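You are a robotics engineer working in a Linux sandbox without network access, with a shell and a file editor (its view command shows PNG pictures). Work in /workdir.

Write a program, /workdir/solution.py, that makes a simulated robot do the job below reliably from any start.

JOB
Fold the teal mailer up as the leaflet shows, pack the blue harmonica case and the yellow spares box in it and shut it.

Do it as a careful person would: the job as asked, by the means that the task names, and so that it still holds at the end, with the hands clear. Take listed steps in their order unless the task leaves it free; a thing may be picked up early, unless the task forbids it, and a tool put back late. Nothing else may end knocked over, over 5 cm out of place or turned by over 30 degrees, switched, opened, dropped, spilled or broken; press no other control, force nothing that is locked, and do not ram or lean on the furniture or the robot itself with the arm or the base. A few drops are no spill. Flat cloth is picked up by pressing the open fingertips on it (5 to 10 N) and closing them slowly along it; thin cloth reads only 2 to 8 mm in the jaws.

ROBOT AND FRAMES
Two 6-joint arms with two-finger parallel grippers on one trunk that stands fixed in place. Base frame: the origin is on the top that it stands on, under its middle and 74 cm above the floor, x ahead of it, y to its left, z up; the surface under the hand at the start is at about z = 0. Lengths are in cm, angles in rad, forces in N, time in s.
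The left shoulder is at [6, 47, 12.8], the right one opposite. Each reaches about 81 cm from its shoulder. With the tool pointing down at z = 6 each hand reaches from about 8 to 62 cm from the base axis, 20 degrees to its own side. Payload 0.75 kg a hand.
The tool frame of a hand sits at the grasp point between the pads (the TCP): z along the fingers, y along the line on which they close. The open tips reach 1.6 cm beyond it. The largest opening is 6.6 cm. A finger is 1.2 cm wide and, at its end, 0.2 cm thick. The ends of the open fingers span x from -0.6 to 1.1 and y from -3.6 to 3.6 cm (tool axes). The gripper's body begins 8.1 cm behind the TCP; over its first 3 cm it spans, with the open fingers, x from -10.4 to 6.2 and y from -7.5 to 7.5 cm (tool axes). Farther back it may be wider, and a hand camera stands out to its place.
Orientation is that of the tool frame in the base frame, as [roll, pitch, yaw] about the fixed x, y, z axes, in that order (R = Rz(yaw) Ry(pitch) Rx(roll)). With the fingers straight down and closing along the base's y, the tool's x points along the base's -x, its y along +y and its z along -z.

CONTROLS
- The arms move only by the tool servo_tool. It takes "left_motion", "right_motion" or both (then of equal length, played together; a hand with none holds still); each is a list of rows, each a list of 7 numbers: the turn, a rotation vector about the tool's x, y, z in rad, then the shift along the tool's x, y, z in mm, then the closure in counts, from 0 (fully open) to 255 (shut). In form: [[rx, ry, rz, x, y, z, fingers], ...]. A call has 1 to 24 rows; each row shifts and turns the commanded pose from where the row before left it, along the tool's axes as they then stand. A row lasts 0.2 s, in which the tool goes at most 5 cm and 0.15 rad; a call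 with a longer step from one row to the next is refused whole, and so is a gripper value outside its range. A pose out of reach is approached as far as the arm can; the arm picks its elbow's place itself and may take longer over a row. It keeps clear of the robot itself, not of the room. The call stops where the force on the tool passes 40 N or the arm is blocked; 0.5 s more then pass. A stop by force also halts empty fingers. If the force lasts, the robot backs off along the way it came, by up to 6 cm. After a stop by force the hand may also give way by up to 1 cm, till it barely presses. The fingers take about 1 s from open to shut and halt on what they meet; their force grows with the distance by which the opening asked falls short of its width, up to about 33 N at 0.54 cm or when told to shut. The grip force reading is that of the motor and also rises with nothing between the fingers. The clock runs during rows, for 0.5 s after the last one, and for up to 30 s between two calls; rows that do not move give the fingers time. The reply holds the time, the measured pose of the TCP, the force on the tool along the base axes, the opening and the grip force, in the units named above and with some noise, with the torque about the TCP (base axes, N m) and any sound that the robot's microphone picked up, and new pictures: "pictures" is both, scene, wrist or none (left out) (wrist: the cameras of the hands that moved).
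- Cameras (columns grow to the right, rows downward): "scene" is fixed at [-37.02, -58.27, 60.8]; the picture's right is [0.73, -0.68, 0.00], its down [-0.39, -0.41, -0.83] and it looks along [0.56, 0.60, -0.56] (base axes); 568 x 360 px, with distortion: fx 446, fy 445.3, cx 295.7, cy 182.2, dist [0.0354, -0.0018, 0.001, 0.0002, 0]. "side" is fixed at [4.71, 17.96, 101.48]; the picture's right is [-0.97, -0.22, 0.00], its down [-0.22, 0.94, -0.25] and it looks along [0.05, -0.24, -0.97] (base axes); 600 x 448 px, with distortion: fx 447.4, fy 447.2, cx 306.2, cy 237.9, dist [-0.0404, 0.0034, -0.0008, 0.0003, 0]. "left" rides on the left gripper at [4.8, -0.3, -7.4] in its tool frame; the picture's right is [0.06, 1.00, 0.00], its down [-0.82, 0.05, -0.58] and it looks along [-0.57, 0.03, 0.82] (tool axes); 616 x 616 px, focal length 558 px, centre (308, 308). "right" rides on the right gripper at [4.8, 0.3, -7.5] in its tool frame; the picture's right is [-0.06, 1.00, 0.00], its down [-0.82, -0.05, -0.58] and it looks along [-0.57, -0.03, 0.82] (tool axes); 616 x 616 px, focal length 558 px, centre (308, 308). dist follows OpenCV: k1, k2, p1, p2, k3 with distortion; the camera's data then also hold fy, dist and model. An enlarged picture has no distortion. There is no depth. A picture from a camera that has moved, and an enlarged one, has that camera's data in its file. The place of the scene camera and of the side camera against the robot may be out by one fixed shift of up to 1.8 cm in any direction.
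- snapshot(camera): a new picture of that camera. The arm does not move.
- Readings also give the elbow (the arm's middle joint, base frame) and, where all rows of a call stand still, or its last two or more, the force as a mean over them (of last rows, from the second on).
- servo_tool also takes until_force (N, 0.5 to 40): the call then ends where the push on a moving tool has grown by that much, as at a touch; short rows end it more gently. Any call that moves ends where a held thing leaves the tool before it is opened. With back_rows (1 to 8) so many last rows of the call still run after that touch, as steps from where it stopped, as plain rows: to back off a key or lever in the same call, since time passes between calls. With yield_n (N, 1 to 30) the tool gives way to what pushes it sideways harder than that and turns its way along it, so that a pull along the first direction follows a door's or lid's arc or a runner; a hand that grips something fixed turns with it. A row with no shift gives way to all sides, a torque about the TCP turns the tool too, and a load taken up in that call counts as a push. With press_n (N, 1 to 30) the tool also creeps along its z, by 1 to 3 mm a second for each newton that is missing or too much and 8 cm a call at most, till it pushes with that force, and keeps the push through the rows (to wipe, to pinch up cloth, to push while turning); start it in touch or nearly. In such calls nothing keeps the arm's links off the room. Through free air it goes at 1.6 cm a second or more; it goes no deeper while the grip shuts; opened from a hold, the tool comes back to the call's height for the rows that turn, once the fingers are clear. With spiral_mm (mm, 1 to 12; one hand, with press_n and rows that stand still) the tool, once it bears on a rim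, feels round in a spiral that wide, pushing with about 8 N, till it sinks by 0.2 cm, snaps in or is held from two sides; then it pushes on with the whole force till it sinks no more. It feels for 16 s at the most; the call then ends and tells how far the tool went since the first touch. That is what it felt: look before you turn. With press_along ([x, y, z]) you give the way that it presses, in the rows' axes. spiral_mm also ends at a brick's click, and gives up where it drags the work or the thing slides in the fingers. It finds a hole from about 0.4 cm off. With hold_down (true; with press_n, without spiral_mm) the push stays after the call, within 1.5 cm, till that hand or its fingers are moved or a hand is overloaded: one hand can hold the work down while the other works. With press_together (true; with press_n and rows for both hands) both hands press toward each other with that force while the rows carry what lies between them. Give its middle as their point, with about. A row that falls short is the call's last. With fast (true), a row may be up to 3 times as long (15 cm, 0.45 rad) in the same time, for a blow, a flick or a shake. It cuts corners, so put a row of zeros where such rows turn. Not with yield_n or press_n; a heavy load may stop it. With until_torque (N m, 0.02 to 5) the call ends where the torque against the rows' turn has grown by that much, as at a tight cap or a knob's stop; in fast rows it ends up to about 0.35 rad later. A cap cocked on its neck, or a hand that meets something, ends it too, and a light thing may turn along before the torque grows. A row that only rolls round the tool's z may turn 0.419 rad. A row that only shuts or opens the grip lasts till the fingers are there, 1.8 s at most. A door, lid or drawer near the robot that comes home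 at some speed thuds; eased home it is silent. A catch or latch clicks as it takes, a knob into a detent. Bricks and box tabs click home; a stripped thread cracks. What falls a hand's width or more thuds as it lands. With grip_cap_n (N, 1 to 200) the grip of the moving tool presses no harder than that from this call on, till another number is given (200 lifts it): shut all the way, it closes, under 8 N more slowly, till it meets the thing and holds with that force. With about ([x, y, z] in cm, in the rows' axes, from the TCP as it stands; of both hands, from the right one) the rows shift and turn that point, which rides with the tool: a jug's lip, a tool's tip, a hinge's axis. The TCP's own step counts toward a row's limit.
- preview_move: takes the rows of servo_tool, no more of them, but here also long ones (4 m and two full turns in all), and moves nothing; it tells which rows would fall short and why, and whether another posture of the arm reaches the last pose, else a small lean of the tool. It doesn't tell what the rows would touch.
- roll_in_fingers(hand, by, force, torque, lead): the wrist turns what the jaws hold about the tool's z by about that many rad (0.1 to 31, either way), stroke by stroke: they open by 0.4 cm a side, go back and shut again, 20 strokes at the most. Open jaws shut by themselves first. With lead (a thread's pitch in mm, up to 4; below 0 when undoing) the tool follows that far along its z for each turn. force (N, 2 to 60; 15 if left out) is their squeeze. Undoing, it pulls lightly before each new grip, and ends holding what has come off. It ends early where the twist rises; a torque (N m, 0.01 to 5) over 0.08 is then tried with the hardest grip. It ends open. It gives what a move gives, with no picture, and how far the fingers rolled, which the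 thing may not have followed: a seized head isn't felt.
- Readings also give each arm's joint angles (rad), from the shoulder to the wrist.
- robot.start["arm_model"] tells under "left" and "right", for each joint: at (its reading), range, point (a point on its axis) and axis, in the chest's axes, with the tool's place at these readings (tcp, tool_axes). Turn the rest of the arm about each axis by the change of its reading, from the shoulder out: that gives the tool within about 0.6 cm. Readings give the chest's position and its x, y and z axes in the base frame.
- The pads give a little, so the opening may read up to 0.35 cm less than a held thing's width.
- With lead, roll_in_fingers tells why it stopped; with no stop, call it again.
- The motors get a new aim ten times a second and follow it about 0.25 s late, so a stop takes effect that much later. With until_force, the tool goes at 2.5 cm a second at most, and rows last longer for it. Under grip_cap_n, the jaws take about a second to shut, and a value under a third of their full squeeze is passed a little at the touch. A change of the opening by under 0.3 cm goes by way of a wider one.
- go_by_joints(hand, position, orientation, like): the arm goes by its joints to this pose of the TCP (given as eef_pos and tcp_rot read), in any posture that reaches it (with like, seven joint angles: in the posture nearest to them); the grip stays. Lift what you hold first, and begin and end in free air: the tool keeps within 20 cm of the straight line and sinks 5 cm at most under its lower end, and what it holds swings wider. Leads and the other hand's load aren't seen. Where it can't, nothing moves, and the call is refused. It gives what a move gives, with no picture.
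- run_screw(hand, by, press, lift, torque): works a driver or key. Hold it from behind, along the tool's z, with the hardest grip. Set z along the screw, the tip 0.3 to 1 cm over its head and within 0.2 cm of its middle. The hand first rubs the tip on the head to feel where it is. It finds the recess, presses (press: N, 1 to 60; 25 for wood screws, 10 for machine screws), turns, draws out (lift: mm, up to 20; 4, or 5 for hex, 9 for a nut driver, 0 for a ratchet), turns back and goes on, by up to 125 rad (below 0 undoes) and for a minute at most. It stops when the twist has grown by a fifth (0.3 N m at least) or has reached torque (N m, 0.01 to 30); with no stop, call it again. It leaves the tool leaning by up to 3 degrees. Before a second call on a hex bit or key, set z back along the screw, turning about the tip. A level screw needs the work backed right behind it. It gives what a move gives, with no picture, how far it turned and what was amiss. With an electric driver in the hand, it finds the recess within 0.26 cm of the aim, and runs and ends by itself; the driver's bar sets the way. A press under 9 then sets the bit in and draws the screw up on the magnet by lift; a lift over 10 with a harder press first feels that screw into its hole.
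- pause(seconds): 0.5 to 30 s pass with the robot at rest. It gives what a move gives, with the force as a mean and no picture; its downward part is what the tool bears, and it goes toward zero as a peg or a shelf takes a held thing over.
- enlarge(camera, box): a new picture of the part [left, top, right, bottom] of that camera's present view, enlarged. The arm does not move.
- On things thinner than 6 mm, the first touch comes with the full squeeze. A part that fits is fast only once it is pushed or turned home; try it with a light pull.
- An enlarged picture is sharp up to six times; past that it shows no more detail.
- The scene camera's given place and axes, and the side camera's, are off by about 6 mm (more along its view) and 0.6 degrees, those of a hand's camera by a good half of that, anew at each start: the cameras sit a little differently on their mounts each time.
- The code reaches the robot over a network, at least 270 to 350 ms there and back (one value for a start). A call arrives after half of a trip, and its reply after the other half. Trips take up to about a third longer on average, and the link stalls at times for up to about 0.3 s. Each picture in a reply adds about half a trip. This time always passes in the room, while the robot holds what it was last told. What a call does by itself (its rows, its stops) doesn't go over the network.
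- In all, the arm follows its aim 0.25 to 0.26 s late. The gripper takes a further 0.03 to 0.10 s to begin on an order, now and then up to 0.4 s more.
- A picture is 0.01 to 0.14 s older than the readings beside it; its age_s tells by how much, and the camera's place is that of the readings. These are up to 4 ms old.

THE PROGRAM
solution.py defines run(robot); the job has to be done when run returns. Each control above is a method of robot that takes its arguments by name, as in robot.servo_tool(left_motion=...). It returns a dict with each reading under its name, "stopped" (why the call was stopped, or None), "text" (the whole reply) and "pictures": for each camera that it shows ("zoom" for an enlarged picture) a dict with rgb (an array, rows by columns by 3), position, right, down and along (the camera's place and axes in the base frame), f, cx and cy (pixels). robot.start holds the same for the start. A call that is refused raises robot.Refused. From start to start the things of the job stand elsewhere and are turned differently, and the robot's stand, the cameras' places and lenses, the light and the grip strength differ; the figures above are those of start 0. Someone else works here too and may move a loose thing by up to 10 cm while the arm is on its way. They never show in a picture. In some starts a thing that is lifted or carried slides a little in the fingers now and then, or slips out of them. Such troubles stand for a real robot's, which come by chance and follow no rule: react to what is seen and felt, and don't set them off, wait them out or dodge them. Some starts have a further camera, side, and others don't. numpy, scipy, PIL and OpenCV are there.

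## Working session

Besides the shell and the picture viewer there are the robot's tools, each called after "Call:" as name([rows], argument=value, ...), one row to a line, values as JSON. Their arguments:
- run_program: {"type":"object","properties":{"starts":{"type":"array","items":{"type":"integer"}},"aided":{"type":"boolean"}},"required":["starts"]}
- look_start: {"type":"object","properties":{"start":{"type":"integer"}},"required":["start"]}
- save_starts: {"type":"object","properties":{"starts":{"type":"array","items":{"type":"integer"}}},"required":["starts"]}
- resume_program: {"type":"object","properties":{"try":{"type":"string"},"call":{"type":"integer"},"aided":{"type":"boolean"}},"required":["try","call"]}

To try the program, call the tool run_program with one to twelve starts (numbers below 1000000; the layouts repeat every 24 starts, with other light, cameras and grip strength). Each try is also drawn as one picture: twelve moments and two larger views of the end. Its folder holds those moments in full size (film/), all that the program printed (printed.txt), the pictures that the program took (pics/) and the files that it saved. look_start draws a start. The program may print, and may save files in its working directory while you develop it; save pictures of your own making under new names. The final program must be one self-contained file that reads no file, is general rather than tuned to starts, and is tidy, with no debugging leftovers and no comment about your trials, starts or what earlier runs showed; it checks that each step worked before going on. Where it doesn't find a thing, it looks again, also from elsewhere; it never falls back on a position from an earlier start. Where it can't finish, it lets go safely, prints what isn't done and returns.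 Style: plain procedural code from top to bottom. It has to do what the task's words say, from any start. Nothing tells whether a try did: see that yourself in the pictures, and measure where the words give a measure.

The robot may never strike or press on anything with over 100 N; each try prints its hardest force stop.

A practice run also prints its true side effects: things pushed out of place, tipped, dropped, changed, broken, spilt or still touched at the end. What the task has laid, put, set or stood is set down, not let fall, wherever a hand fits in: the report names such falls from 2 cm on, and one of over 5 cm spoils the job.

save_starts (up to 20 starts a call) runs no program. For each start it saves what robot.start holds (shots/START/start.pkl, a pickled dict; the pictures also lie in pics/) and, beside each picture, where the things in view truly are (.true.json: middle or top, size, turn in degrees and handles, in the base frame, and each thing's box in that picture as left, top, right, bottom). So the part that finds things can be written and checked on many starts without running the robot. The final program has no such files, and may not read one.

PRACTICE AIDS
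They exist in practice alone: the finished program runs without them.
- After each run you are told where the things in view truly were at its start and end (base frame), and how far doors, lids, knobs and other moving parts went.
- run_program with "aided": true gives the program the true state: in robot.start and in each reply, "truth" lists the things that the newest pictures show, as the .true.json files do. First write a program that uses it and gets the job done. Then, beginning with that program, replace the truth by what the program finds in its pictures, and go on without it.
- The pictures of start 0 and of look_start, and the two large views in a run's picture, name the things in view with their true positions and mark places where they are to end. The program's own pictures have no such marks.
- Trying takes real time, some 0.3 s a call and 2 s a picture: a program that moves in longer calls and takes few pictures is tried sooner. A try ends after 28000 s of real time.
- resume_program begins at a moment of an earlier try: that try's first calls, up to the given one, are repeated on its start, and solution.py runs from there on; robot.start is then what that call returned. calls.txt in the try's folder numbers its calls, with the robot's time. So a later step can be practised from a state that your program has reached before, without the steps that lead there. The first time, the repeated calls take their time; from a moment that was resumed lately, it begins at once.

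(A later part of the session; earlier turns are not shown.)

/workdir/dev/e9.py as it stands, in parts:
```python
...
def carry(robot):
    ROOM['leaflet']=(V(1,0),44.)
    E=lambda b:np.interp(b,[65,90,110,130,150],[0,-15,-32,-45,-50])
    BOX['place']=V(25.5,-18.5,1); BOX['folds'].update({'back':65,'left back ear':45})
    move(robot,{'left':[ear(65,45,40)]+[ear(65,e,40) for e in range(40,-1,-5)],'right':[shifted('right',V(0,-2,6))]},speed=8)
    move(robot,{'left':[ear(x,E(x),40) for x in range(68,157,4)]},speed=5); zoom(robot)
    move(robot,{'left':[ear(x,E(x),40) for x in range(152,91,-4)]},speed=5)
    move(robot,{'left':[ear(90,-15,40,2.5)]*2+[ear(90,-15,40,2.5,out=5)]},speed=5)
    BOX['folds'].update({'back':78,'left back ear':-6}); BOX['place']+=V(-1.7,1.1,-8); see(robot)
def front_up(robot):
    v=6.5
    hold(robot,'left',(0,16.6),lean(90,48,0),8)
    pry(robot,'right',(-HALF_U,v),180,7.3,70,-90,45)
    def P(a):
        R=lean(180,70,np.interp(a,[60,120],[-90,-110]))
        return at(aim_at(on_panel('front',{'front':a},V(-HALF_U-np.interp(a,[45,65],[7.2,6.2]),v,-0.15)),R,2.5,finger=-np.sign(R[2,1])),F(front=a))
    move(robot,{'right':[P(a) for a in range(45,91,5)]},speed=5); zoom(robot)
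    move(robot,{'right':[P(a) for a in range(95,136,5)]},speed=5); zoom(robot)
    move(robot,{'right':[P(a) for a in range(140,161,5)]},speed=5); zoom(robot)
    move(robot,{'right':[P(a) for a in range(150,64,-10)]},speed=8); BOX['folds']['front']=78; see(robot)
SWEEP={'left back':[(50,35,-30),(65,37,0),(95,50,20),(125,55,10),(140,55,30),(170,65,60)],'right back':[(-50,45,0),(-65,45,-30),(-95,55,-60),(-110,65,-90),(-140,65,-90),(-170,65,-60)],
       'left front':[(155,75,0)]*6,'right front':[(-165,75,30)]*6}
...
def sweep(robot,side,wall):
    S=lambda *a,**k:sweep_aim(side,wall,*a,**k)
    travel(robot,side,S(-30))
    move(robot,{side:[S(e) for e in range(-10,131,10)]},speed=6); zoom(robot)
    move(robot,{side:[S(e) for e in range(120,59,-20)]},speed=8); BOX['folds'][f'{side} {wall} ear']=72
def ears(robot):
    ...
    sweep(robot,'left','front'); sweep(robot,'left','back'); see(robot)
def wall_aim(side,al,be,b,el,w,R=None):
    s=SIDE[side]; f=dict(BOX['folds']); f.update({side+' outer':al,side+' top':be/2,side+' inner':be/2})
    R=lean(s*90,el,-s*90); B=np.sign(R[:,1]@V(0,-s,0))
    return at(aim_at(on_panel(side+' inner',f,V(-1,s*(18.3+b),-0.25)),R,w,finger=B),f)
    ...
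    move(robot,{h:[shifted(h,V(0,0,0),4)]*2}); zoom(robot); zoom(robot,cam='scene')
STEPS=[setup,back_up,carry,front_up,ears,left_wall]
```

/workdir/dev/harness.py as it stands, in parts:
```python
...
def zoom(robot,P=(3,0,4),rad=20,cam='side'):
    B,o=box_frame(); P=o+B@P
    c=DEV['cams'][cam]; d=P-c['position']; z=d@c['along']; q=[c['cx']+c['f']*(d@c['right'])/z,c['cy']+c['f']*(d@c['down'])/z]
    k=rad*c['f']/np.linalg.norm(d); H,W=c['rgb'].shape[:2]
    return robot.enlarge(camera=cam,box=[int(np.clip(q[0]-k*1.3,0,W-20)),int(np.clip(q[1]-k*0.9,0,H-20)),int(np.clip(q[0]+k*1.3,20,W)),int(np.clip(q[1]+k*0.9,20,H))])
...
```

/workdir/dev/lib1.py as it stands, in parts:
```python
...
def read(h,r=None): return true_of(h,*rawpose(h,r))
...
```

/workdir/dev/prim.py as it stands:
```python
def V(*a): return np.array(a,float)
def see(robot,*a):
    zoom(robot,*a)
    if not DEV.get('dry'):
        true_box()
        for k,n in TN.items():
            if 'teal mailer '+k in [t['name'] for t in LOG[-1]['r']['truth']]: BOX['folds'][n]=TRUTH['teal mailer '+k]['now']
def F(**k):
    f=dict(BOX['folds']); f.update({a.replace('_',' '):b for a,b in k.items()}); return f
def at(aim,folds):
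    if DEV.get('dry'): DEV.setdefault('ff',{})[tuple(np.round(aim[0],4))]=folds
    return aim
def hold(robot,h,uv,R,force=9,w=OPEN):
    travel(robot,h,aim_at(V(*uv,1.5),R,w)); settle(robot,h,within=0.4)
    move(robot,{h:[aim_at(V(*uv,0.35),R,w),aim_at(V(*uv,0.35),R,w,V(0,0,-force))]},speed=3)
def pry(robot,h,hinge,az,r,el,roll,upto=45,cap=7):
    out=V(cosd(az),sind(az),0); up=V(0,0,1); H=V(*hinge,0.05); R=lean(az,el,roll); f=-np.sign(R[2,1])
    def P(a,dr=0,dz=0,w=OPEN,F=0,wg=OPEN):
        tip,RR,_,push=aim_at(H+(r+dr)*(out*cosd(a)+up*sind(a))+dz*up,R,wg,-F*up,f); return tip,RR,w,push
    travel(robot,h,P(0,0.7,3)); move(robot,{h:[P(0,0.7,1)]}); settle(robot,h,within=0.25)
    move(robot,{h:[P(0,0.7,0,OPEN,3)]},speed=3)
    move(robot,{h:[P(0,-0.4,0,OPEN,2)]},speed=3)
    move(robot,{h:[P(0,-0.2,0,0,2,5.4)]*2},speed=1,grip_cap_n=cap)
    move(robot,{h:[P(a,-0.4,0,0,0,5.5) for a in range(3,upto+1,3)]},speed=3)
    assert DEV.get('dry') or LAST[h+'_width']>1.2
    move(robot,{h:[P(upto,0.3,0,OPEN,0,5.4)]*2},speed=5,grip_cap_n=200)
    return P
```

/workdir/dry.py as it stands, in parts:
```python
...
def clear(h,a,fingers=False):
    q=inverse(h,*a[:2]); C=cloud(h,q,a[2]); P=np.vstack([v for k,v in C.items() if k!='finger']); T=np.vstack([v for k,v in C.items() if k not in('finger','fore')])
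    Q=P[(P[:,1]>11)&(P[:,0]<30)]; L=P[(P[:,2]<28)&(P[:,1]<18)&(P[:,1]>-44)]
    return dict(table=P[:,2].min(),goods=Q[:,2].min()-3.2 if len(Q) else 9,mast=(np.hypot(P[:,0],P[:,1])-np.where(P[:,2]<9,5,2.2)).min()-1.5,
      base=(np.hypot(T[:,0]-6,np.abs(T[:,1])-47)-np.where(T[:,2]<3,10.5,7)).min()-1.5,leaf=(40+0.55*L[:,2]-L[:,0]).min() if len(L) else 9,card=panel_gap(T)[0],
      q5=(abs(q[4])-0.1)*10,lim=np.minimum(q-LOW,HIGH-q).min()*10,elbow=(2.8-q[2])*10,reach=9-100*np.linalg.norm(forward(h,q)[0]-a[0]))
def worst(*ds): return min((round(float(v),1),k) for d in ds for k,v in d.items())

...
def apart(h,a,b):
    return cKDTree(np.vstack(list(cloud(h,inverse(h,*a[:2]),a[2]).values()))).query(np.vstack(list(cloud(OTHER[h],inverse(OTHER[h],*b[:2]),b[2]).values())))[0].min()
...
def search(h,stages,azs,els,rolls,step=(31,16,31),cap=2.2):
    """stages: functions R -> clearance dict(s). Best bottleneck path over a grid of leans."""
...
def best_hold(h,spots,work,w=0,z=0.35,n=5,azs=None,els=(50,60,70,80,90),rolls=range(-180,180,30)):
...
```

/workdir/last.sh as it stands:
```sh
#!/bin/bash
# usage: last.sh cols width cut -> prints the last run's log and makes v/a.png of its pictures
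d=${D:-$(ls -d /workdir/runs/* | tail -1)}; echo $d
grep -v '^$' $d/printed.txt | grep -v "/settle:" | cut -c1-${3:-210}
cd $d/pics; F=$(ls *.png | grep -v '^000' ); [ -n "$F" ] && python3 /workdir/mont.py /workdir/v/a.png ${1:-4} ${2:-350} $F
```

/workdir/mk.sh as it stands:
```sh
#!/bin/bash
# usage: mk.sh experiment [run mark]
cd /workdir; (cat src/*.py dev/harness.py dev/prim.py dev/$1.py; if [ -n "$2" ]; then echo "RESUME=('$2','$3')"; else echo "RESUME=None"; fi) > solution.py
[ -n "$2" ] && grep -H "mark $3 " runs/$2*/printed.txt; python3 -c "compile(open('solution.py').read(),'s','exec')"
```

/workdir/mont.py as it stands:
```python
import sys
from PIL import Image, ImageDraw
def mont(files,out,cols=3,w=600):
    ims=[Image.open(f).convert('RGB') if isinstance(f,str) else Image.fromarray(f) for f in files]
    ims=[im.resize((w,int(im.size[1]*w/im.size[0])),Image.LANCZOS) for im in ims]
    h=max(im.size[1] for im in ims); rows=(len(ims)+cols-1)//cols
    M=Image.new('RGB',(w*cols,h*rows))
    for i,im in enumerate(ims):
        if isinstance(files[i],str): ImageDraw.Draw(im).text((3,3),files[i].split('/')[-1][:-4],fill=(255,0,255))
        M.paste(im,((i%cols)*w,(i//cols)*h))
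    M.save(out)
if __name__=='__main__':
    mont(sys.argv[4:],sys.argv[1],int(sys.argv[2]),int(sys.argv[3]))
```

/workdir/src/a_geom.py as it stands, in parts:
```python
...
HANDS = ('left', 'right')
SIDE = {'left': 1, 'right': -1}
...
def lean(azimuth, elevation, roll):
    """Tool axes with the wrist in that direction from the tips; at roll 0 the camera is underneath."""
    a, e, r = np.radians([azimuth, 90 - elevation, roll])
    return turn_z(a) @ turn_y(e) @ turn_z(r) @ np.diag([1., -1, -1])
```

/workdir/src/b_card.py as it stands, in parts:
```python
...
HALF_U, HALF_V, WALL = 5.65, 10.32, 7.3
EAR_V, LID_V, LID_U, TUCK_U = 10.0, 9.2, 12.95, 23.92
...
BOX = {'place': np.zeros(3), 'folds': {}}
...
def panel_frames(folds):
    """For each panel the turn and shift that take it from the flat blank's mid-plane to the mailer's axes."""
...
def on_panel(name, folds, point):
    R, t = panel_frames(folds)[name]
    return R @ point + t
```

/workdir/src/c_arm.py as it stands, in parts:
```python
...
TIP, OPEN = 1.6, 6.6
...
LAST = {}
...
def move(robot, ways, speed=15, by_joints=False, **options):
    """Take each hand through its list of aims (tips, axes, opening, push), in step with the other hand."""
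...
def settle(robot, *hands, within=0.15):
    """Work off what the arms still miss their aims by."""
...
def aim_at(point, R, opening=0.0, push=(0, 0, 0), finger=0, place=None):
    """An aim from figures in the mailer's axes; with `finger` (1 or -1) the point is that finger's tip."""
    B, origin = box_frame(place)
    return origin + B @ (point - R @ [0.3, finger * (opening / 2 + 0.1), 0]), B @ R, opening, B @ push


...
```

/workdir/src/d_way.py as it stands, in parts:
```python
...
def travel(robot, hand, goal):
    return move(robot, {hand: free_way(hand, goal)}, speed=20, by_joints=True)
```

```bash
cd /workdir && python3 - <<'E'
s=open('dev/e9.py').read()
s=s.replace("range(68,157,4)]},speed=5); zoom(robot)","range(68,161,4)]},speed=5); zoom(robot); robot.pause(seconds=25); zoom(robot)")
a=s.index('def front_up'); b=s.index('SWEEP=')
s=s[:a]+'''def front_pry(robot):
    hold(robot,'left',(-1,1),lean(90,55,0),11)
    pry(robot,'right',(-HALF_U,-2.4),180,7.3,70,-90,45); BOX['folds']['front']=23
def front_up(robot):
    def P(a,h=6.2):
        R=lean(np.interp(a,[40,110],[200,220]),np.interp(a,[40,110],[45,65]),0)
        return at(aim_at(on_panel('front',{'front':a},V(-HALF_U-h,7,-0.3)),R),F(front=max(a,23)))
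    travel(robot,'right',P(30,8.5)); hold(robot,'left',(0,16.6),lean(90,48,0),8); see(robot)
    move(robot,{'right':[P(7,8.3)]},speed=6); settle(robot,'right',within=0.3)
    move(robot,{'right':[P(a) for a in range(10,91,5)]},speed=6); zoom(robot)
    move(robot,{'right':[P(a) for a in range(95,156,5)]},speed=6); zoom(robot); robot.pause(seconds=6); zoom(robot)
    move(robot,{'right':[P(a) for a in range(150,64,-10)]},speed=8); BOX['folds']['front']=78; see(robot)
'''+s[b:].replace('carry,front_up','carry,front_pry,front_up').replace("speed=6); zoom(robot)\n    move(robot,{side:[S(e) for e in range(120","speed=6); robot.pause(seconds=3); zoom(robot)\n    move(robot,{side:[S(e) for e in range(120")
open('dev/e9.py','w').write(s)
s=open('dev/prim.py').read()
a=s.index('    travel(robot,h,P(0,0.7,3))')
s=s[:a]+'''    for _ in range(4):
        travel(robot,h,P(0,0.7,3)); move(robot,{h:[P(0,0.7,1)]}); settle(robot,h,within=0.25)
        move(robot,{h:[P(0,0.7,0,OPEN,3)]},speed=3)
        move(robot,{h:[P(0,-0.4,0,OPEN,2)]},speed=3)
        move(robot,{h:[P(0,-0.2,0,0,2,5.4)]*2},speed=1,grip_cap_n=cap)
        move(robot,{h:[P(0,-0.6,0,0,1,5.5)]+[P(a,-0.6,0,0,0,5.5) for a in (0,1,2,4,6,9,12)]+[P(a,-0.4,0,0,0,5.5) for a in range(15,upto+1,3)]},speed=3)
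        ok=DEV.get('dry') or LAST[h+'_width']>1.2
        if ok: robot.pause(seconds=2)
        move(robot,{h:[P(upto,0.3,0,OPEN,0,5.4)]*2},speed=5,grip_cap_n=200)
        if ok: return P
        print('PRY FAILED'); see(robot)
    assert 0
'''
open('dev/prim.py','w').write(s)
E
./mk.sh e9 016 back_up; python3 dry.py 9 2>&1 | grep -v '^$' | cut -c1-250 | tail -n +7 | grep -v elbow
```

```text
runs/016_start9/printed.txt:=== mark back_up at call 28
t=48 carry:520  l leaflet 1.35 rail@20/20
t=54 carry:521  l leaflet 1.45 rail@1/24
=== mark carry at call 28
t=64 hold/travel:397  l card 0.78 rail-lid@13/13
t=66 front_pry/hold:479  l card 0.54 rail-back@2/3
t=75 front_pry/pry:486  arms 2.86 finger@2/2
t=77 front_pry/pry:487  arms 2.56 rail@2/2
t=79 front_pry/pry:488  arms 2.73 rail@1/5
t=83 front_pry/pry:489  arms 0.84 block@19/19
t=85 front_pry/pry:492  arms 1.30 block@1/2
=== mark front_pry at call 39
t=90 front_up/travel:397  r mast 1.53 rail@46/46
t=102 front_up:533  r mast -1.53 rail@3/3
t=106 front_up:534  r mast -1.17 rail@1/18
=== mark front_up at call 53
t=181 sweep/travel:397  l leaflet -1.72 cam@33/33
t=189 ears/sweep:546  l leaflet -1.17 cam@1/38
=== mark ears at call 89
t=231 left_wall:565  arms 2.66 rail@3/3
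t=232 left_wall:566  arms 2.66 rail@1/2
t=233 left_wall:567  arms 2.66 rail@1/2
=== mark left_wall at call 113
```

```bash
cd /workdir && cat > /tmp/s.py <<'E'
from dry import *
BOX['place']=V(23,-17,-8); BOX['folds']={'back':80}
H=aim_at(V(0,16.6,0.35),lean(90,48,0),OPEN)
def stage(a,h):
    def f(R):
        BOX['folds']={'back':80,'front':max(a,23)}
        A=aim_at(on_panel('front',{'front':a},V(-HALF_U-h,7,-0.3)),R)
        return [clear('right',A),{'arms':apart('right',A,H)-1}],A
    return f
print(search('right',[stage(7,8.3)]+[stage(a,6.2) for a in (30,70,110,150)],range(180,246,15),(45,55,65,75),range(-180,180,30)))
BOX['folds']={'back':80,'front':55}
R=lean(180,70,-90)
best_hold('left',[(-1,1),(-1.5,2),(-1,-1)],[aim_at(on_panel('front',{'front':a},V(-12.6,-2.4,0)),R,6,finger=-np.sign(R[2,1])) for a in (0,45)],w=OPEN,els=(45,50,55,60),azs=(60,70,80,90,100,110),rolls=(0,))
best_hold('left',[(1,0),(2,-2.4)],[aim_at(on_panel('front',{'front':a},V(-12.6,-2.4,0)),R,6,finger=-np.sign(R[2,1])) for a in (0,45)],els=(40,45,50,55,60))
E
python3 - < /tmp/s.py
```

```text
[((240, 65, 120), (3.2, 'mast')), ((240, 65, 120), (4.0, 'card')), ((240, 65, 120), (4.0, 'card')), ((240, 65, 120), (4.0, 'card')), ((240, 65, 120), (3.8, 'q5'))]
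((0.3, 'card'), (-1.5, 2), 90, 45, 0)
((0.2, 'card'), (-1.5, 2), 110, 45, 0)
((0.2, 'card'), (-1.5, 2), 100, 45, 0)
((0.2, 'arms'), (-1, 1), 110, 50, 0)
((0.1, 'card'), (-1, 1), 90, 45, 0)
((0.6, 'card'), (1, 0), 80, 45, -60)
((0.6, 'card'), (1, 0), 80, 45, -90)
((0.5, 'card'), (1, 0), 80, 50, -90)
((0.4, 'card'), (1, 0), 80, 45, -120)
((0.4, 'arms'), (1, 0), 80, 50, -60)
```

```bash
cd /workdir && cat > /tmp/s.py <<'E'
from dry import *
BOX['place']=V(23,-17,-8); BOX['folds']={'back':80,'front':55}
R=lean(180,70,-90)
for vh,vp in ((7,2.5),(8.8,4.5),(11,6.5),(12.5,8)):
  print(vp); best_hold('left',[(-1.7,vh),(-1,vh),(0,vh)],[aim_at(on_panel('front',{'front':a},V(-12.6,vp,0)),R,6,finger=-np.sign(R[2,1])) for a in (0,25,45)],w=OPEN,els=(42,45,50),azs=(70,80,90,100,110),rolls=(0,),n=2)
E
python3 - < /tmp/s.py
```

```text
2.5
((0.7, 'card'), (-1.7, 7), 90, 45, 0)
((0.5, 'card'), (0, 7), 100, 50, 0)
4.5
((1.2, 'fing'), (-1.7, 8.8), 90, 42, 0)
((1.1, 'card'), (0, 8.8), 90, 42, 0)
6.5
((1.6, 'card'), (0, 11), 100, 42, 0)
((1.6, 'card'), (0, 11), 90, 42, 0)
8
((1.6, 'card'), (0, 12.5), 100, 42, 0)
((1.6, 'card'), (0, 12.5), 90, 42, 0)
```

```bash
cd /workdir && sed -i "s/(-1,1),lean(90,55,0),11/(0,12),lean(90,43,0),11/; s/(-HALF_U,-2.4)/(-HALF_U,7.5)/; s/R=lean(np.interp(a,\[40,110\],\[200,220\]).*/R=lean(240,65,120)/" dev/e9.py; ./mk.sh e9 016 back_up; python3 dry.py 9 2>&1 | grep -v '^$' | cut -c1-250 | tail -n +9 | grep -v elbow | head -12
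```

```text
runs/016_start9/printed.txt:=== mark back_up at call 28
=== mark carry at call 28
t=72 front_pry/pry:485  r mast 2.05 rail@1/1
t=74 front_pry/pry:486  r mast 2.05 rail@2/2
t=75 front_pry/pry:487  r mast 2.45 rail@1/2
t=77 front_pry/pry:488  r mast 2.29 rail@4/5
t=82 front_pry/pry:489  r mast 2.63 rail@1/19
=== mark front_pry at call 39
=== mark front_up at call 52
t=176 sweep/travel:397  l leaflet -1.72 cam@33/33
t=184 ears/sweep:546  l leaflet -1.17 cam@1/38
=== mark ears at call 89
t=225 left_wall:565  arms 2.66 rail@3/3
```

Call:
resume_program(try="016_start9", call=28, aided=true)

```text
start 9: the program ran to its end; ended at 334 s after 110 calls; force stops 0; side effects: harp mailer is still touched; picture: runs/022_start9/film.png
truly, at the start (base frame, cm): teal mailer middle [12.3, -14.1, 0.2], turned -93.0 degrees; blue harmonica case middle [12.8, 26.3, 1.8], turned -109.0 degrees; teal mailer inside top [12.7, -14.2, 0.3], turned -93.0 degrees; yellow spares box middle [6.0, 28.7, 1.3], turned -109.0 degrees; teal mailer left lid wing middle [31.2, -3.1, 0.2], turned to 0.0 degrees (shut 90.0, open 0.0); teal mailer lid middle [30.7, -15.0, 0.2], turned to -0.0 degrees (shut 90.0, open 0.0); teal mailer tuck flap middle [39.5, -15.5, 0.2], turned to -0.0 degrees (shut 90.0, open 0.0); teal mailer left back ear middle [22.0, -2.1, 0.2], turned to 0.0 degrees (shut 90.0, open 0.0); mailer leaflet middle [55.9, -16.1, 13.3], turned -106.0 degrees; teal mailer back wall middle [21.6, -14.6, 0.2], turned to -0.0 degrees (shut 90.0, open 0.0); teal mailer right lid wing middle [30.1, -26.9, 0.2], turned to 0.0 degrees (shut 90.0, open 0.0); teal mailer left outer wall middle [13.0, -0.2, 0.2], turned to -0.0 degrees (shut 90.0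, open 0.0); teal mailer right back ear middle [20.8, -27.1, 0.2], turned to 0.0 degrees (shut 90.0, open 0.0); teal mailer left wall top middle [13.2, 3.8, 0.2], turned to 0.0 degrees (shut 90.0, open 0.0); teal mailer left inner wall middle [13.4, 7.7, 0.2], turned to 0.0 degrees (shut 90.0, open 0.0); red patch lead middle [41.2, 24.2, 0.3]
truly, at the end (base frame, cm): teal mailer middle [28.6, -16.3, 0.2], turned -97.0 degrees; blue harmonica case middle [12.8, 26.3, 1.8], turned -109.0 degrees; teal mailer inside top [29.0, -16.3, 0.3], turned -97.0 degrees; yellow spares box middle [6.0, 28.7, 1.3], turned -109.0 degrees; teal mailer left front ear middle [24.4, -3.2, 3.7], turned to 1.9 degrees (shut 90.0, open 0.0); teal mailer left outer wall middle [30.3, -2.4, 0.2], turned to -0.0 degrees (shut 90.0, open 0.0); teal mailer right outer wall middle [26.9, -30.2, 0.2], turned to 0.0 degrees (shut 90.0, open 0.0); teal mailer front wall middle [22.8, -15.6, 3.8], turned to 87.5 degrees (shut 90.0, open 0.0); teal mailer right front ear middle [21.4, -28.0, 3.7], turned to 1.4 degrees (shut 90.0, open 0.0); teal mailer left back ear middle [37.1, -4.7, 3.4], turned to -10.5 degrees (shut 90.0, open 0.0); teal mailer back wall middle [35.3, -17.1, 3.7], turned to 73.1 degrees (shut 90.0, open 0.0); teal mailer left wall top middle [30.7, 1.5, 0.3], turned to 29.1 degrees (shut 90.0, open 0.0); teal mailer right back ear middle [33.8, -29.5, 3.5], turned to -1.2 degrees (shut 90.0, open 0.0); teal mailer left inner wall middle [31.1, 4.8, 2.4], turned to 3.4 degrees (shut 90.0, open 0.0); teal mailer right wall top middle [26.4, -34.1, 0.2], turned to 0.3 degrees (shut 90.0, open 0.0); teal mailer left lid wing middle [39.2, -5.6, 12.4], turned to 0.6 degrees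 (shut 90.0, open 0.0)
truly, parts that move: teal mailer left lid wing turns from 90 (shut) to 0 (open) degrees: 0 at the start, 0 to 0.8 on the way, 0.6 at the end; teal mailer lid turns from 90 (shut) to 0 (open) degrees: -0 at the start, -0 to 1.2 on the way, 0.5 at the end; teal mailer tuck flap turns from 90 (shut) to 0 (open) degrees: -0 at the start, -0 to -0 on the way, -0 at the end; teal mailer left back ear turns from 90 (shut) to 0 (open) degrees: 0 at the start, -44.2 to 44 on the way, -10.5 at the end; teal mailer back wall turns from 90 (shut) to 0 (open) degrees: -0 at the start, -0 to 142.7 on the way, 73.1 at the end; teal mailer right lid wing turns from 90 (shut) to 0 (open) degrees: 0 at the start, 0 to 0.2 on the way, 0.2 at the end; teal mailer left outer wall turns from 90 (shut) to 0 (open) degrees: -0 at the start, -0.1 to 3.7 on the way, -0 at the end; teal mailer right back ear turns from 90 (shut) to 0 (open) degrees: 0 at the start, -13.7 to 0.1 on the way, -1.2 at the end
```

```bash
cd /workdir && ./last.sh 5 320 170 | grep -v 'travel:'
```

```text
/workdir/runs/022_start9
29 t=52.6 carry:520 | l 7.1 12.7 3.3 e -0 -1 1 F -11 11 4 w 0.25 | r -4.2 -18.2 13.1 e 0 0 1 F 3 2 -9 w 0.00 
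30 t=58.5 carry:521 | l 3.5 11.8 3.8 e 3 -0 5 F 5 -14 4 w 0.28 
31 t=None carry/zoom:445 side box[22.4, -17.8, 0.3] yaw-9 tilt2 BW=141 LBE=-44 RBE=-8
32 t=84.8 carry:521
33 t=None carry/zoom:445 side box[21.9, -17.5, 0.3] yaw-11 tilt1 BW=143 LBE=-44 RBE=-14
34 t=89.8 carry:522 | l 6.3 12.9 3.4 e -0 2 -1 F 1 -2 6 w 0.22 
35 t=92.9 carry:523 | l 7.2 16.5 6.4 e -2 0 -3 F 10 -14 -6 w 2.49 
36 t=None see/zoom:445 side box[23.0, -16.7, 0.2] yaw-12 BW=83 LBE=-8
=== mark carry at call 36
38 t=97.0 front_pry/hold:479 | l 0.1 11.8 0.7 e 1 -2 3 F 3 -1 19 w 6.55 
41 t=106.1 front_pry/pry:485 | r -10.3 7.6 2.1 e 1 1 -1 F -0 3 6 w 6.55 
42 t=107.3 front_pry/pry:486 | r -10.3 7.5 1.2 e 1 0 -0 F -1 -2 13 w 6.50 
43 t=108.6 front_pry/pry:487 | r -9.9 7.6 1.2 e -6 1 -0 F -5 11 1 w 6.61 
44 t=110.5 front_pry/pry:488 | r -10.7 7.6 0.9 e -6 1 -1 F -5 -12 6 w 4.93 
45 t=115.2 front_pry/pry:489 | r -8.1 7.7 5.7 e -2 2 -2 F -1 1 -9 w 0.00 
46 t=116.4 front_pry/pry:492 | r -8.5 7.6 6.5 e -1 1 1 F 1 2 -9 w 5.71 
PRY FAILED
47 t=None see/zoom:445 side box[23.8, -16.8, 0.2] yaw-11 BW=82 LBE=-8
49 t=119.6 front_pry/pry:485 | r -10.5 7.6 2.4 e -0 1 1 F 0 2 6 w 6.55 
50 t=120.9 front_pry/pry:486 | r -10.5 7.5 1.2 e -0 -0 -0 F -2 -2 11 w 6.55 
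51 t=122.2 front_pry/pry:487 | r -10.0 7.5 1.2 e -7 -0 -0 F -6 14 -0 w 6.61 
52 t=124.3 front_pry/pry:488 | r -10.7 7.4 0.9 e -6 -1 -1 F -5 -10 5 w 5.01 
53 t=129.0 front_pry/pry:489 | r -7.9 7.5 5.9 e -0 0 -0 F 0 1 -10 w 0.00 
54 t=130.3 front_pry/pry:492 | r -8.5 7.6 6.4 e -1 1 -0 F 1 1 -8 w 6.24 
PRY FAILED
55 t=None see/zoom:445 side box[24.6, -16.8, 0.2] yaw-9 BW=81 LBE=-8
57 t=133.5 front_pry/pry:485 | r -10.4 7.5 2.3 e 1 0 1 F 0 2 6 w 6.61 
58 t=134.7 front_pry/pry:486 | r -10.4 7.5 1.2 e 0 -0 -0 F -1 1 12 w 6.55 
59 t=136.1 front_pry/pry:487 | r -9.9 7.5 1.2 e -5 -0 -0 F -6 8 3 w 6.61 
60 t=138.2 front_pry/pry:488 | r -10.7 7.5 0.9 e -6 -0 -1 F -3 -1 6 w 4.84 
61 t=142.9 front_pry/pry:489 | r -8.6 7.5 5.8 e -7 -0 -1 F -5 5 -7 w 1.23 
62 t=145.9 front_pry/pry:491
63 t=147.6 front_pry/pry:492 | r -8.3 7.5 6.5 e 1 -0 1 F 1 -1 -8 w 6.61 
=== mark front_pry at call 63
66 t=155.8 front_up/hold:479 | l -0.2 16.4 0.7 e -2 -2 3 F -2 2 19 w 6.58 
67 t=None see/zoom:445 side box[25.8, -16.8, 0.2] yaw-7 BW=80 FW=30 LBE=-8
68 t=157.8 front_up:533 | r -13.5 7.0 0.9 e 4 0 -0 F -1 2 7 w 0.00 
70 t=163.5 front_up:534 | r -6.3 7.0 6.0 e -4 -0 -3 F -5 0 -5 w 0.00 
71 t=None front_up/zoom:445 side box[26.0, -16.8, 0.2] yaw-6 BW=80 FW=91 LBE=-8
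72 t=167.8 front_up:535 | r -0.9 8.0 4.2 e -8 10 12 F -12 -0 16 w 0.00 
73 t=None front_up/zoom:445 side box[26.0, -16.8, 0.2] yaw-6 BW=80 FW=143 LBE=-8 LFE=-11 RFE=-11
74 t=175.1 front_up:535
75 t=None front_up/zoom:445 side box[26.0, -16.8, 0.2] yaw-6 BW=80 FW=148 LBE=-8 LFE=-28 RFE=-28
76 t=178.4 front_up:536 | r -7.6 6.8 5.5 e 5 -2 -4 F -1 1 4 w 0.00 
77 t=None see/zoom:445 side box[26.0, -16.8, 0.2] yaw-6 BW=80 FW=88 LBE=-8 LFE=-12 RFE=-12
=== mark front_up at call 77
81 t=192.6 ears/hold:479 | l -0.1 5.2 0.2 e -1 2 -1 F -3 8 12 w 0.00 
82 t=None see/zoom:445 side box[25.9, -16.5, 0.2] yaw-6 BW=80 FW=87 LBE=-8 LFE=-12 RFE=-12
84 t=198.9 ears/sweep:546 | r -2.7 -8.0 4.1 e -0 -0 -2 F -4 -12 -2 w 0.00 
85 t=202.7 ears/sweep:546
86 t=None sweep/zoom:445 side box[27.5, -16.2, 0.2] yaw3 BW=80 FW=103 LBE=-8 LFE=-12
87 t=204.9 ears/sweep:547 | r -3.0 -12.1 4.4 e -1 1 1 F 6 12 -3 w 0.00 
90 t=218.0 ears/sweep:546 | r 4.0 -12.3 4.8 e 9 -41 1 F 3 0 -9 w 0.00 
91 t=221.4 ears/sweep:546 | r 3.3 -7.8 4.6 e 1 2 0 F -5 -9 -1 w 0.00 
92 t=225.3 ears/sweep:546
93 t=None sweep/zoom:445 side box[27.5, -16.2, 0.2] yaw3 BW=73 FW=88 LBE=-8 LFE=-12 RFE=2
94 t=228.3 ears/sweep:547 | r 3.4 -12.0 4.6 e -1 2 0 F -10 -4 -0 w 0.00 
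95 t=None see/zoom:445 side box[27.5, -16.2, 0.2] yaw3 BW=73 FW=88 LBE=-8 LFE=-12 RFE=2
100 t=248.6 ears/hold:479 | r -0.0 -5.5 0.3 e -0 0 -1 F 0 1 15 w 0.00 
101 t=None see/zoom:445 side box[27.3, -16.1, 0.2] yaw3 BW=73 FW=87 LFE=-12 RFE=2
103 t=255.3 ears/sweep:546 | l -3.2 8.0 4.1 e -5 0 -2 F -7 26 -3 w 0.00 
104 t=259.1 ears/sweep:546
105 t=None sweep/zoom:445 side box[28.5, -16.3, 0.2] yaw-6 BW=73 FW=100 LBE=-8 LFE=2 RFE=2
106 t=261.3 ears/sweep:547 | l -2.9 12.2 3.9 e -0 -1 -4 F 6 -22 -0 w 0.00 
109 t=275.8 ears/sweep:546 | l 3.6 11.4 5.1 e -2 31 3 F -5 17 -0 w 0.00 
110 t=279.5 ears/sweep:546 | l 3.6 8.0 4.8 e -2 -0 -1 F -8 24 -1 w 0.00 
111 t=283.4 ears/sweep:546
112 t=None sweep/zoom:445 side box[28.6, -16.2, 0.2] yaw-7 BW=73 FW=88 LBE=-10 LFE=2 RFE=2
113 t=287.9 ears/sweep:547 | l 4.1 12.1 4.9 e 1 -1 0 F 6 -16 -4 w 0.00 
114 t=None see/zoom:445 side box[28.6, -16.2, 0.2] yaw-7 BW=73 FW=88 LBE=-10 LFE=2 RFE=2
=== mark ears at call 114
117 t=297.4 left_wall/pry:485 | l -1.0 22.9 2.3 e 0 0 1 F 3 -3 7 w 6.61 
118 t=298.7 left_wall/pry:486 | l -1.1 23.0 1.1 e -1 1 -1 F 6 -5 15 w 6.58 
119 t=299.9 left_wall/pry:487 | l -0.9 22.3 1.1 e 1 5 -1 F -9 17 7 w 6.61 
120 t=301.9 left_wall/pry:488 | l -0.9 23.0 0.9 e 1 4 -1 F 5 -2 -5 w 5.04 
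121 t=306.6 left_wall/pry:489 | l -0.8 20.7 5.8 e 2 4 -0 F -7 14 -2 w 1.93 
122 t=309.4 left_wall/pry:491
123 t=311.2 left_wall/pry:492 | l -1.2 21.1 6.4 e -2 2 2 F 7 -10 -3 w 6.58 
124 t=313.4 left_wall:561 | l -1.1 26.9 4.9 e -1 -1 -1 F 2 -4 6 w 0.00 
125 t=315.2 left_wall:561 | l -0.9 26.1 1.0 e 1 -1 1 F 4 -0 5 w 0.00 
126 t=319.9 left_wall:562 | l -1.0 13.9 10.3 e -0 1 -2 F -10 15 -3 w 0.00 
127 t=None left_wall/zoom:445 side box[28.6, -16.3, 0.2] yaw-7 BW=73 FW=88 LBE=-10 LFE=2 LIW=3 LWT=29 RFE=2
128 t=323.4 left_wall:563 | l -1.0 8.9 6.2 e 0 1 -3 F -9 16 1 w 6.61 
129 t=None left_wall/zoom:445 side box[28.6, -16.3, 0.2] yaw-7 BW=73 FW=88 LBE=-10 LFE=2 LIW=3 LWT=29 RFE=2
130 t=326.9 left_wall:564 | l -1.0 9.1 3.8 e -0 1 -1 F -10 21 -2 w 3.02 
131 t=None left_wall/zoom:445 side box[28.6, -16.3, 0.2] yaw-7 BW=73 FW=88 LBE=-10 LFE=2 LIW=3 LWT=29 RFE=2
132 t=328.9 left_wall:565 | l -1.0 9.9 3.4 e -0 -0 -1 F -12 30 -4 w 0.87 
133 t=None left_wall/zoom:445 side box[28.6, -16.3, 0.2] yaw-7 BW=73 FW=88 LBE=-10 LFE=2 LIW=3 LWT=29 RFE=2
134 t=330.7 left_wall:566 | l -1.1 10.0 3.4 e -1 0 -0 F -11 30 -4 w 0.00 
135 t=None left_wall/zoom:445 side box[28.6, -16.3, 0.2] yaw-7 BW=73 FW=88 LBE=-10 LFE=2 LIW=3 LWT=29 RFE=2
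136 t=332.5 left_wall:567 | l -1.1 9.9 3.2 e -1 -1 -3 F 7 -14 4 w 4.00 
137 t=None left_wall/zoom:445 side box[28.6, -16.3, 0.2] yaw-7 BW=73 FW=88 LBE=-10 LFE=2 LIW=3 LWT=29
138 t=None left_wall/zoom:445 scene box[28.6, -16.3, 0.2] yaw-7 BW=73 FW=88 LBE=-10 LFE=2 LIW=3 LWT=29
=== mark left_wall at call 138
```

View /workdir/v/a.png

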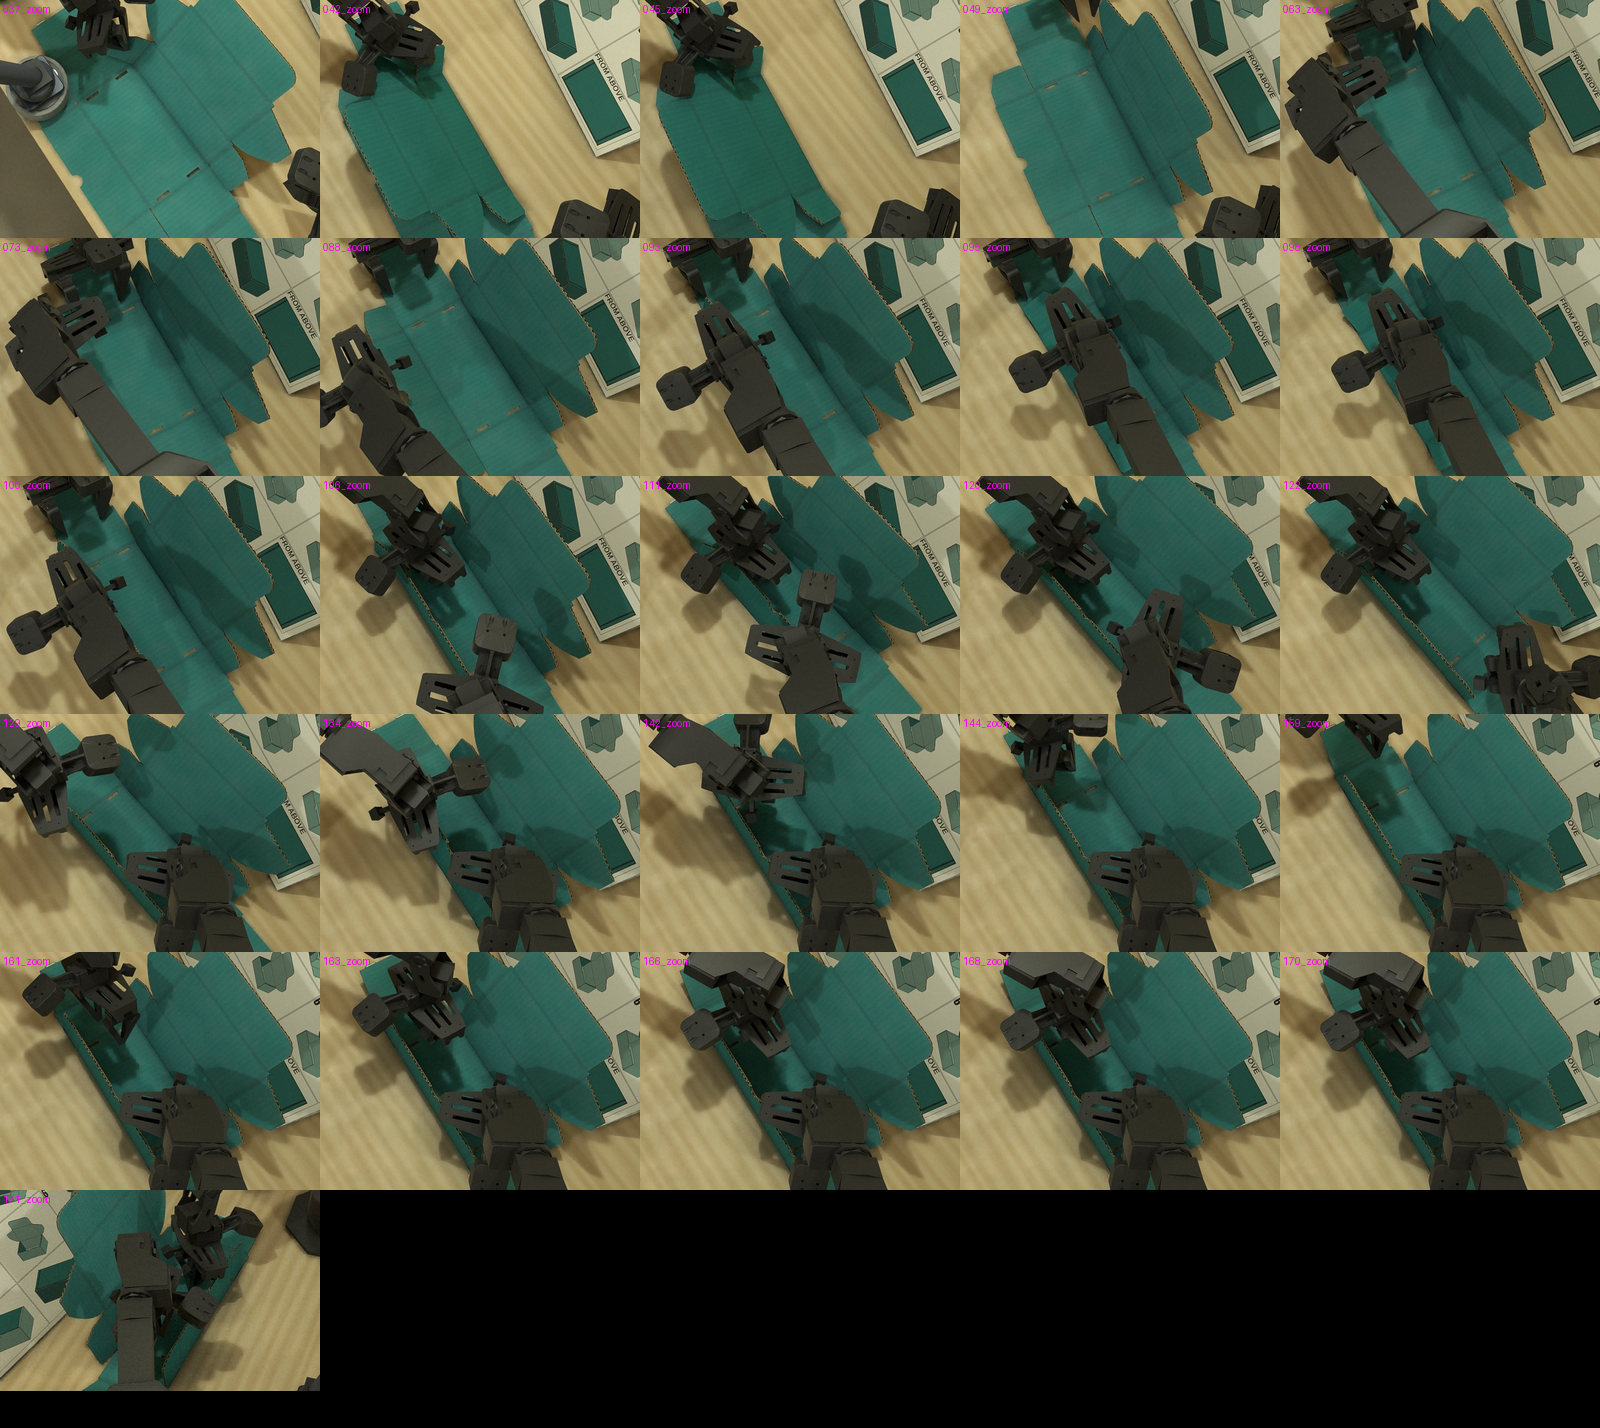

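```bash
cd /workdir && cat > /tmp/s.py <<'E'
from dry import *
def stage(s,w,e,l):
    h=np.interp(e,[35,95],[1.7,4])
    def f(R):
        ds=[]; d=1 if w=='back' else -1; n=f'{s} {w} ear'
        for place in ((23,-17.5,-8),(25,-16.5,-2)):
            BOX['place']=V(*place); BOX['folds']={'back':82,'front':86,n:e}
            if w=='front': BOX['folds'][f'{s} back ear']=78
            a=aim_at(on_panel(n,BOX['folds'],V(d*(HALF_U+h),SIDE[s]*(EAR_V+l),-0.5)),R); c=clear(s,a); c['leaf']+=2; ds.append(c)
            ds.append({'side':np.interp(e,[30,60],[-2.7 if w=='front' else -1.5,1.5])+10*float(R[:,2]@panel_frames(BOX['folds'])[n][0][:,2])})
        H=aim_at(V(0,5,0.3),lean(110,63,-100)) if s=='right' else aim_at(V(0,-5.5,0.3),lean(-140,80,180))
        if worst(*ds)[0]>0: ds.append({'arms':apart(s,a,H)-1})
        return ds,a
    return f
for s in HANDS:
    for w in ('back','front'):
        print(s,w,search(s,[stage(s,w,e,3.9) for e in (-25,5,30,60,95,135)],SIDE[s]*np.arange(35,216,15),(35,45,55,65,75),range(-180,180,30)))
E
python3 - < /tmp/s.py
```

```text
left back [((35, 55, -60), (0.3, 'side')), ((50, 45, -30), (1.7, 'card')), ((65, 35, -30), (2.2, 'table')), ((95, 45, 0), (2.0, 'card')), ((125, 55, -30), (1.3, 'card')), ((155, 55, -30), (1.8, 'card'))]
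left front [((185, 65, 0), (0.7, 'side')), ((155, 55, 30), (2.0, 'mast')), ((140, 55, 30), (2.4, 'side')), ((125, 55, 30), (2.9, 'q5')), ((125, 55, 30), (3.7, 'q5')), ((125, 55, 30), (2.9, 'side'))]
right back [((-35, 45, 0), (0.8, 'card')), ((-65, 35, -30), (1.8, 'side')), ((-80, 45, -60), (1.6, 'elbow')), ((-95, 55, -90), (0.7, 'elbow')), ((-125, 65, -90), (1.5, 'elbow')), ((-155, 55, -60), (1.5, 'card'))]
right front [((-200, 45, 30), (2.7, 'elbow')), ((-200, 45, 30), (2.4, 'elbow')), ((-185, 55, 30), (1.4, 'elbow')), ((-185, 65, 30), (2.2, 'elbow')), ((-155, 75, 30), (2.4, 'side')), ((-125, 75, 30), (2.4, 'side'))]/workdir/dry.py:117: RuntimeWarning: overflow encountered in exp
  sc=np.array([[min(v,cap) for v,_ in s] for s in S]); cost=np.exp(-2*sc)*300
/workdir/dry.py:117: RuntimeWarning: overflow encountered in multiply
  sc=np.array([[min(v,cap) for v,_ in s] for s in S]); cost=np.exp(-2*sc)*300
```

```bash
cd /workdir && python3 - <<'E'
s=open('dev/e9.py').read()
a=s.index('SWEEP='); b=s.index('def wall_aim')
s=s[:a]+'''SWEEP={'left back':[(35,50,-50),(50,45,-30),(65,37,-30),(95,48,-15),(125,57,-30),(155,55,-30)],'right back':[(-35,45,0),(-60,38,-30),(-80,45,-60),(-95,58,-85),(-125,65,-90),(-155,55,-60)],
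       'left front':[(180,60,0),(155,55,30),(140,55,30),(125,55,30),(125,55,30),(125,55,30)],'right front':[(-200,45,30),(-200,45,30),(-185,55,30),(-180,65,30),(-155,75,30),(-125,75,30)]}
def sweep_aim(side,wall,e,l=3.9,up=0):
    d=1 if wall=='back' else -1; n=f'{side} {wall} ear'; f=dict(BOX['folds']); f[n]=e
    R=lean(*[np.interp(e,[-25,5,30,60,95,135],c) for c in zip(*SWEEP[f'{side} {wall}'])])
    return at(aim_at(on_panel(n,f,V(d*(HALF_U+np.interp(e,[-30,10,35,95],[2.3,1.7,1.9,4])),SIDE[side]*(EAR_V+l),-0.5))+V(0,0,up),R),f if e>0 else F())
def sweep(robot,side,wall):
    S=lambda *a,**k:sweep_aim(side,wall,*a,**k)
    travel(robot,side,S(-30))
    move(robot,{side:[S(e) for e in range(-10,131,10)]},speed=6); robot.pause(seconds=3); zoom(robot)
    move(robot,{side:[S(e) for e in range(120,59,-20)]},speed=8); BOX['folds'][f'{side} {wall} ear']=72; see(robot)
def ears(robot):
    travel(robot,'right',sweep_aim('right','back',-30,up=5))
    hold(robot,'left',(0,5),lean(110,63,-100),11,0); see(robot)
    sweep(robot,'right','back'); sweep(robot,'right','front')
def ears2(robot):
    travel(robot,'left',sweep_aim('left','back',-30,up=6)); hold(robot,'right',(0,-5.5),lean(-140,80,180),11,0); see(robot)
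    sweep(robot,'left','back'); sweep(robot,'left','front')
'''+s[b:].replace('front_up,ears,left_wall','front_up,ears,ears2')
open('dev/e9.py','w').write(s)
E
./mk.sh e9 022 front_up; python3 dry.py 9 2>&1 | grep -v '^$' | cut -c1-250 | tail -n +16 | grep -v 'r -elbow -2.[56]. @[0-9/]*$'
```

```text
runs/022_start9/printed.txt:=== mark front_up at call 77
=== mark front_up at call 52
t=117 sweep/travel:397  r card 0.79 block-right wing@4/4
t=134 sweep/travel:397  r -elbow -2.66 @1/27; r base 2.56 cam@4/27
=== mark ears at call 71
t=149 ears2/travel:397  l limit 0.06 q2@14/14; l -reach -1.22 @13/14
t=155 hold/travel:397  r -elbow -2.70 @3/35; r base 1.10 body@3/35
t=162 sweep/travel:397  l limit -0.04 q2@8/8; l -reach -1.22 @1/8; l card 0.50 rail-left wing@7/8; l leaflet -0.84 cam@8/8
t=168 ears2/sweep:546  l limit 0.09 q2@1/30; l leaflet -0.79 cam@1/30; l card 0.17 rail-left wing@21/30; l -jump -0.42 @22/30
t=173 ears2/sweep:547  l card 0.06 rail-left wing@8/9; l -jump -0.42 @8/9
t=178 sweep/travel:397  l mast 1.04 fore@28/28
t=184 ears2/sweep:546  l mast 1.64 fore@1/16
=== mark ears2 at call 90
```

Call:
resume_program(try="022_start9", call=77, aided=true)

```text
start 9: the program ran to its end; ended at 289 s after 41 calls; force stops 0; side effects: harp mailer is still touched; picture: runs/023_start9/film.png
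truly, at the start (base frame, cm): teal mailer middle [12.3, -14.1, 0.2], turned -93.0 degrees; blue harmonica case middle [12.8, 26.3, 1.8], turned -109.0 degrees; teal mailer inside top [12.7, -14.2, 0.3], turned -93.0 degrees; yellow spares box middle [6.0, 28.7, 1.3], turned -109.0 degrees; teal mailer left lid wing middle [31.2, -3.1, 0.2], turned to 0.0 degrees (shut 90.0, open 0.0); teal mailer lid middle [30.7, -15.0, 0.2], turned to -0.0 degrees (shut 90.0, open 0.0); teal mailer tuck flap middle [39.5, -15.5, 0.2], turned to -0.0 degrees (shut 90.0, open 0.0); teal mailer left back ear middle [22.0, -2.1, 0.2], turned to 0.0 degrees (shut 90.0, open 0.0); mailer leaflet middle [55.9, -16.1, 13.3], turned -106.0 degrees; teal mailer back wall middle [21.6, -14.6, 0.2], turned to -0.0 degrees (shut 90.0, open 0.0); teal mailer right lid wing middle [30.1, -26.9, 0.2], turned to 0.0 degrees (shut 90.0, open 0.0); teal mailer left outer wall middle [13.0, -0.2, 0.2], turned to -0.0 degrees (shut 90.0, open 0.0); teal mailer right back ear middle [20.8, -27.1, 0.2], turned to 0.0 degrees (shut 90.0, open 0.0); teal mailer left wall top middle [13.2, 3.8, 0.2], turned to 0.0 degrees (shut 90.0, open 0.0); teal mailer left inner wall middle [13.4, 7.7, 0.2], turned to 0.0 degrees (shut 90.0, open 0.0); red patch lead middle [41.2, 24.2, 0.3]
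truly, at the end (base frame, cm): teal mailer middle [28.6, -18.0, 0.2], turned -91.0 degrees; blue harmonica case middle [12.8, 26.3, 1.8], turned -109.0 degrees; teal mailer inside top [29.0, -18.0, 0.3], turned -91.0 degrees; yellow spares box middle [6.0, 28.7, 1.3], turned -109.0 degrees; teal mailer left front ear middle [24.5, -7.4, 4.2], turned to 76.5 degrees (shut 90.0, open 0.0); teal mailer left outer wall middle [28.9, -4.0, 0.2], turned to 0.2 degrees (shut 90.0, open 0.0); teal mailer left wall top middle [28.9, -0.1, 0.2], turned to 0.6 degrees (shut 90.0, open 0.0); teal mailer front wall middle [21.9, -17.9, 3.6], turned to 73.9 degrees (shut 90.0, open 0.0); teal mailer left back ear middle [33.3, -7.2, 4.2], turned to 68.4 degrees (shut 90.0, open 0.0); teal mailer back wall middle [35.3, -18.2, 3.6], turned to 72.1 degrees (shut 90.0, open 0.0); teal mailer right back ear middle [32.8, -29.0, 4.2], turned to 70.5 degrees (shut 90.0, open 0.0); teal mailer left inner wall middle [29.0, 3.9, 0.3], turned to 0.5 degrees (shut 90.0, open 0.0); teal mailer right outer wall middle [28.3, -32.0, 0.2], turned to 0.5 degrees (shut 90.0, open 0.0); teal mailer right front ear middle [22.5, -30.3, 3.8], turned to 19.5 degrees (shut 90.0, open 0.0); teal mailer left lid wing middle [37.5, -6.5, 12.6], turned to 20.6 degrees (shut 90.0, open 0.0); teal mailer right wall top middle [28.2, -36.0, 0.2], turned to 0.8 degrees (shut 90.0, open 0.0)
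truly, parts that move: teal mailer left lid wing turns from 90 (shut) to 0 (open) degrees: 0 at the start, 0 to 42.8 on the way, 20.6 at the end; teal mailer lid turns from 90 (shut) to 0 (open) degrees: -0 at the start, -2.5 to 1.5 on the way, -0.7 at the end; teal mailer tuck flap turns from 90 (shut) to 0 (open) degrees: -0 at the start, -0 to -0 on the way, -0 at the end; teal mailer left back ear turns from 90 (shut) to 0 (open) degrees: 0 at the start, -44.2 to 119.8 on the way, 68.4 at the end; teal mailer back wall turns from 90 (shut) to 0 (open) degrees: -0 at the start, -0 to 142.7 on the way, 72.1 at the end; teal mailer right lid wing turns from 90 (shut) to 0 (open) degrees: 0 at the start, 0 to 0.2 on the way, 0.2 at the end; teal mailer left outer wall turns from 90 (shut) to 0 (open) degrees: -0 at the start, -0.1 to 3.7 on the way, 0.2 at the end; teal mailer right back ear turns from 90 (shut) to 0 (open) degrees: 0 at the start, -13.7 to 124.4 on the way, 70.5 at the end
```

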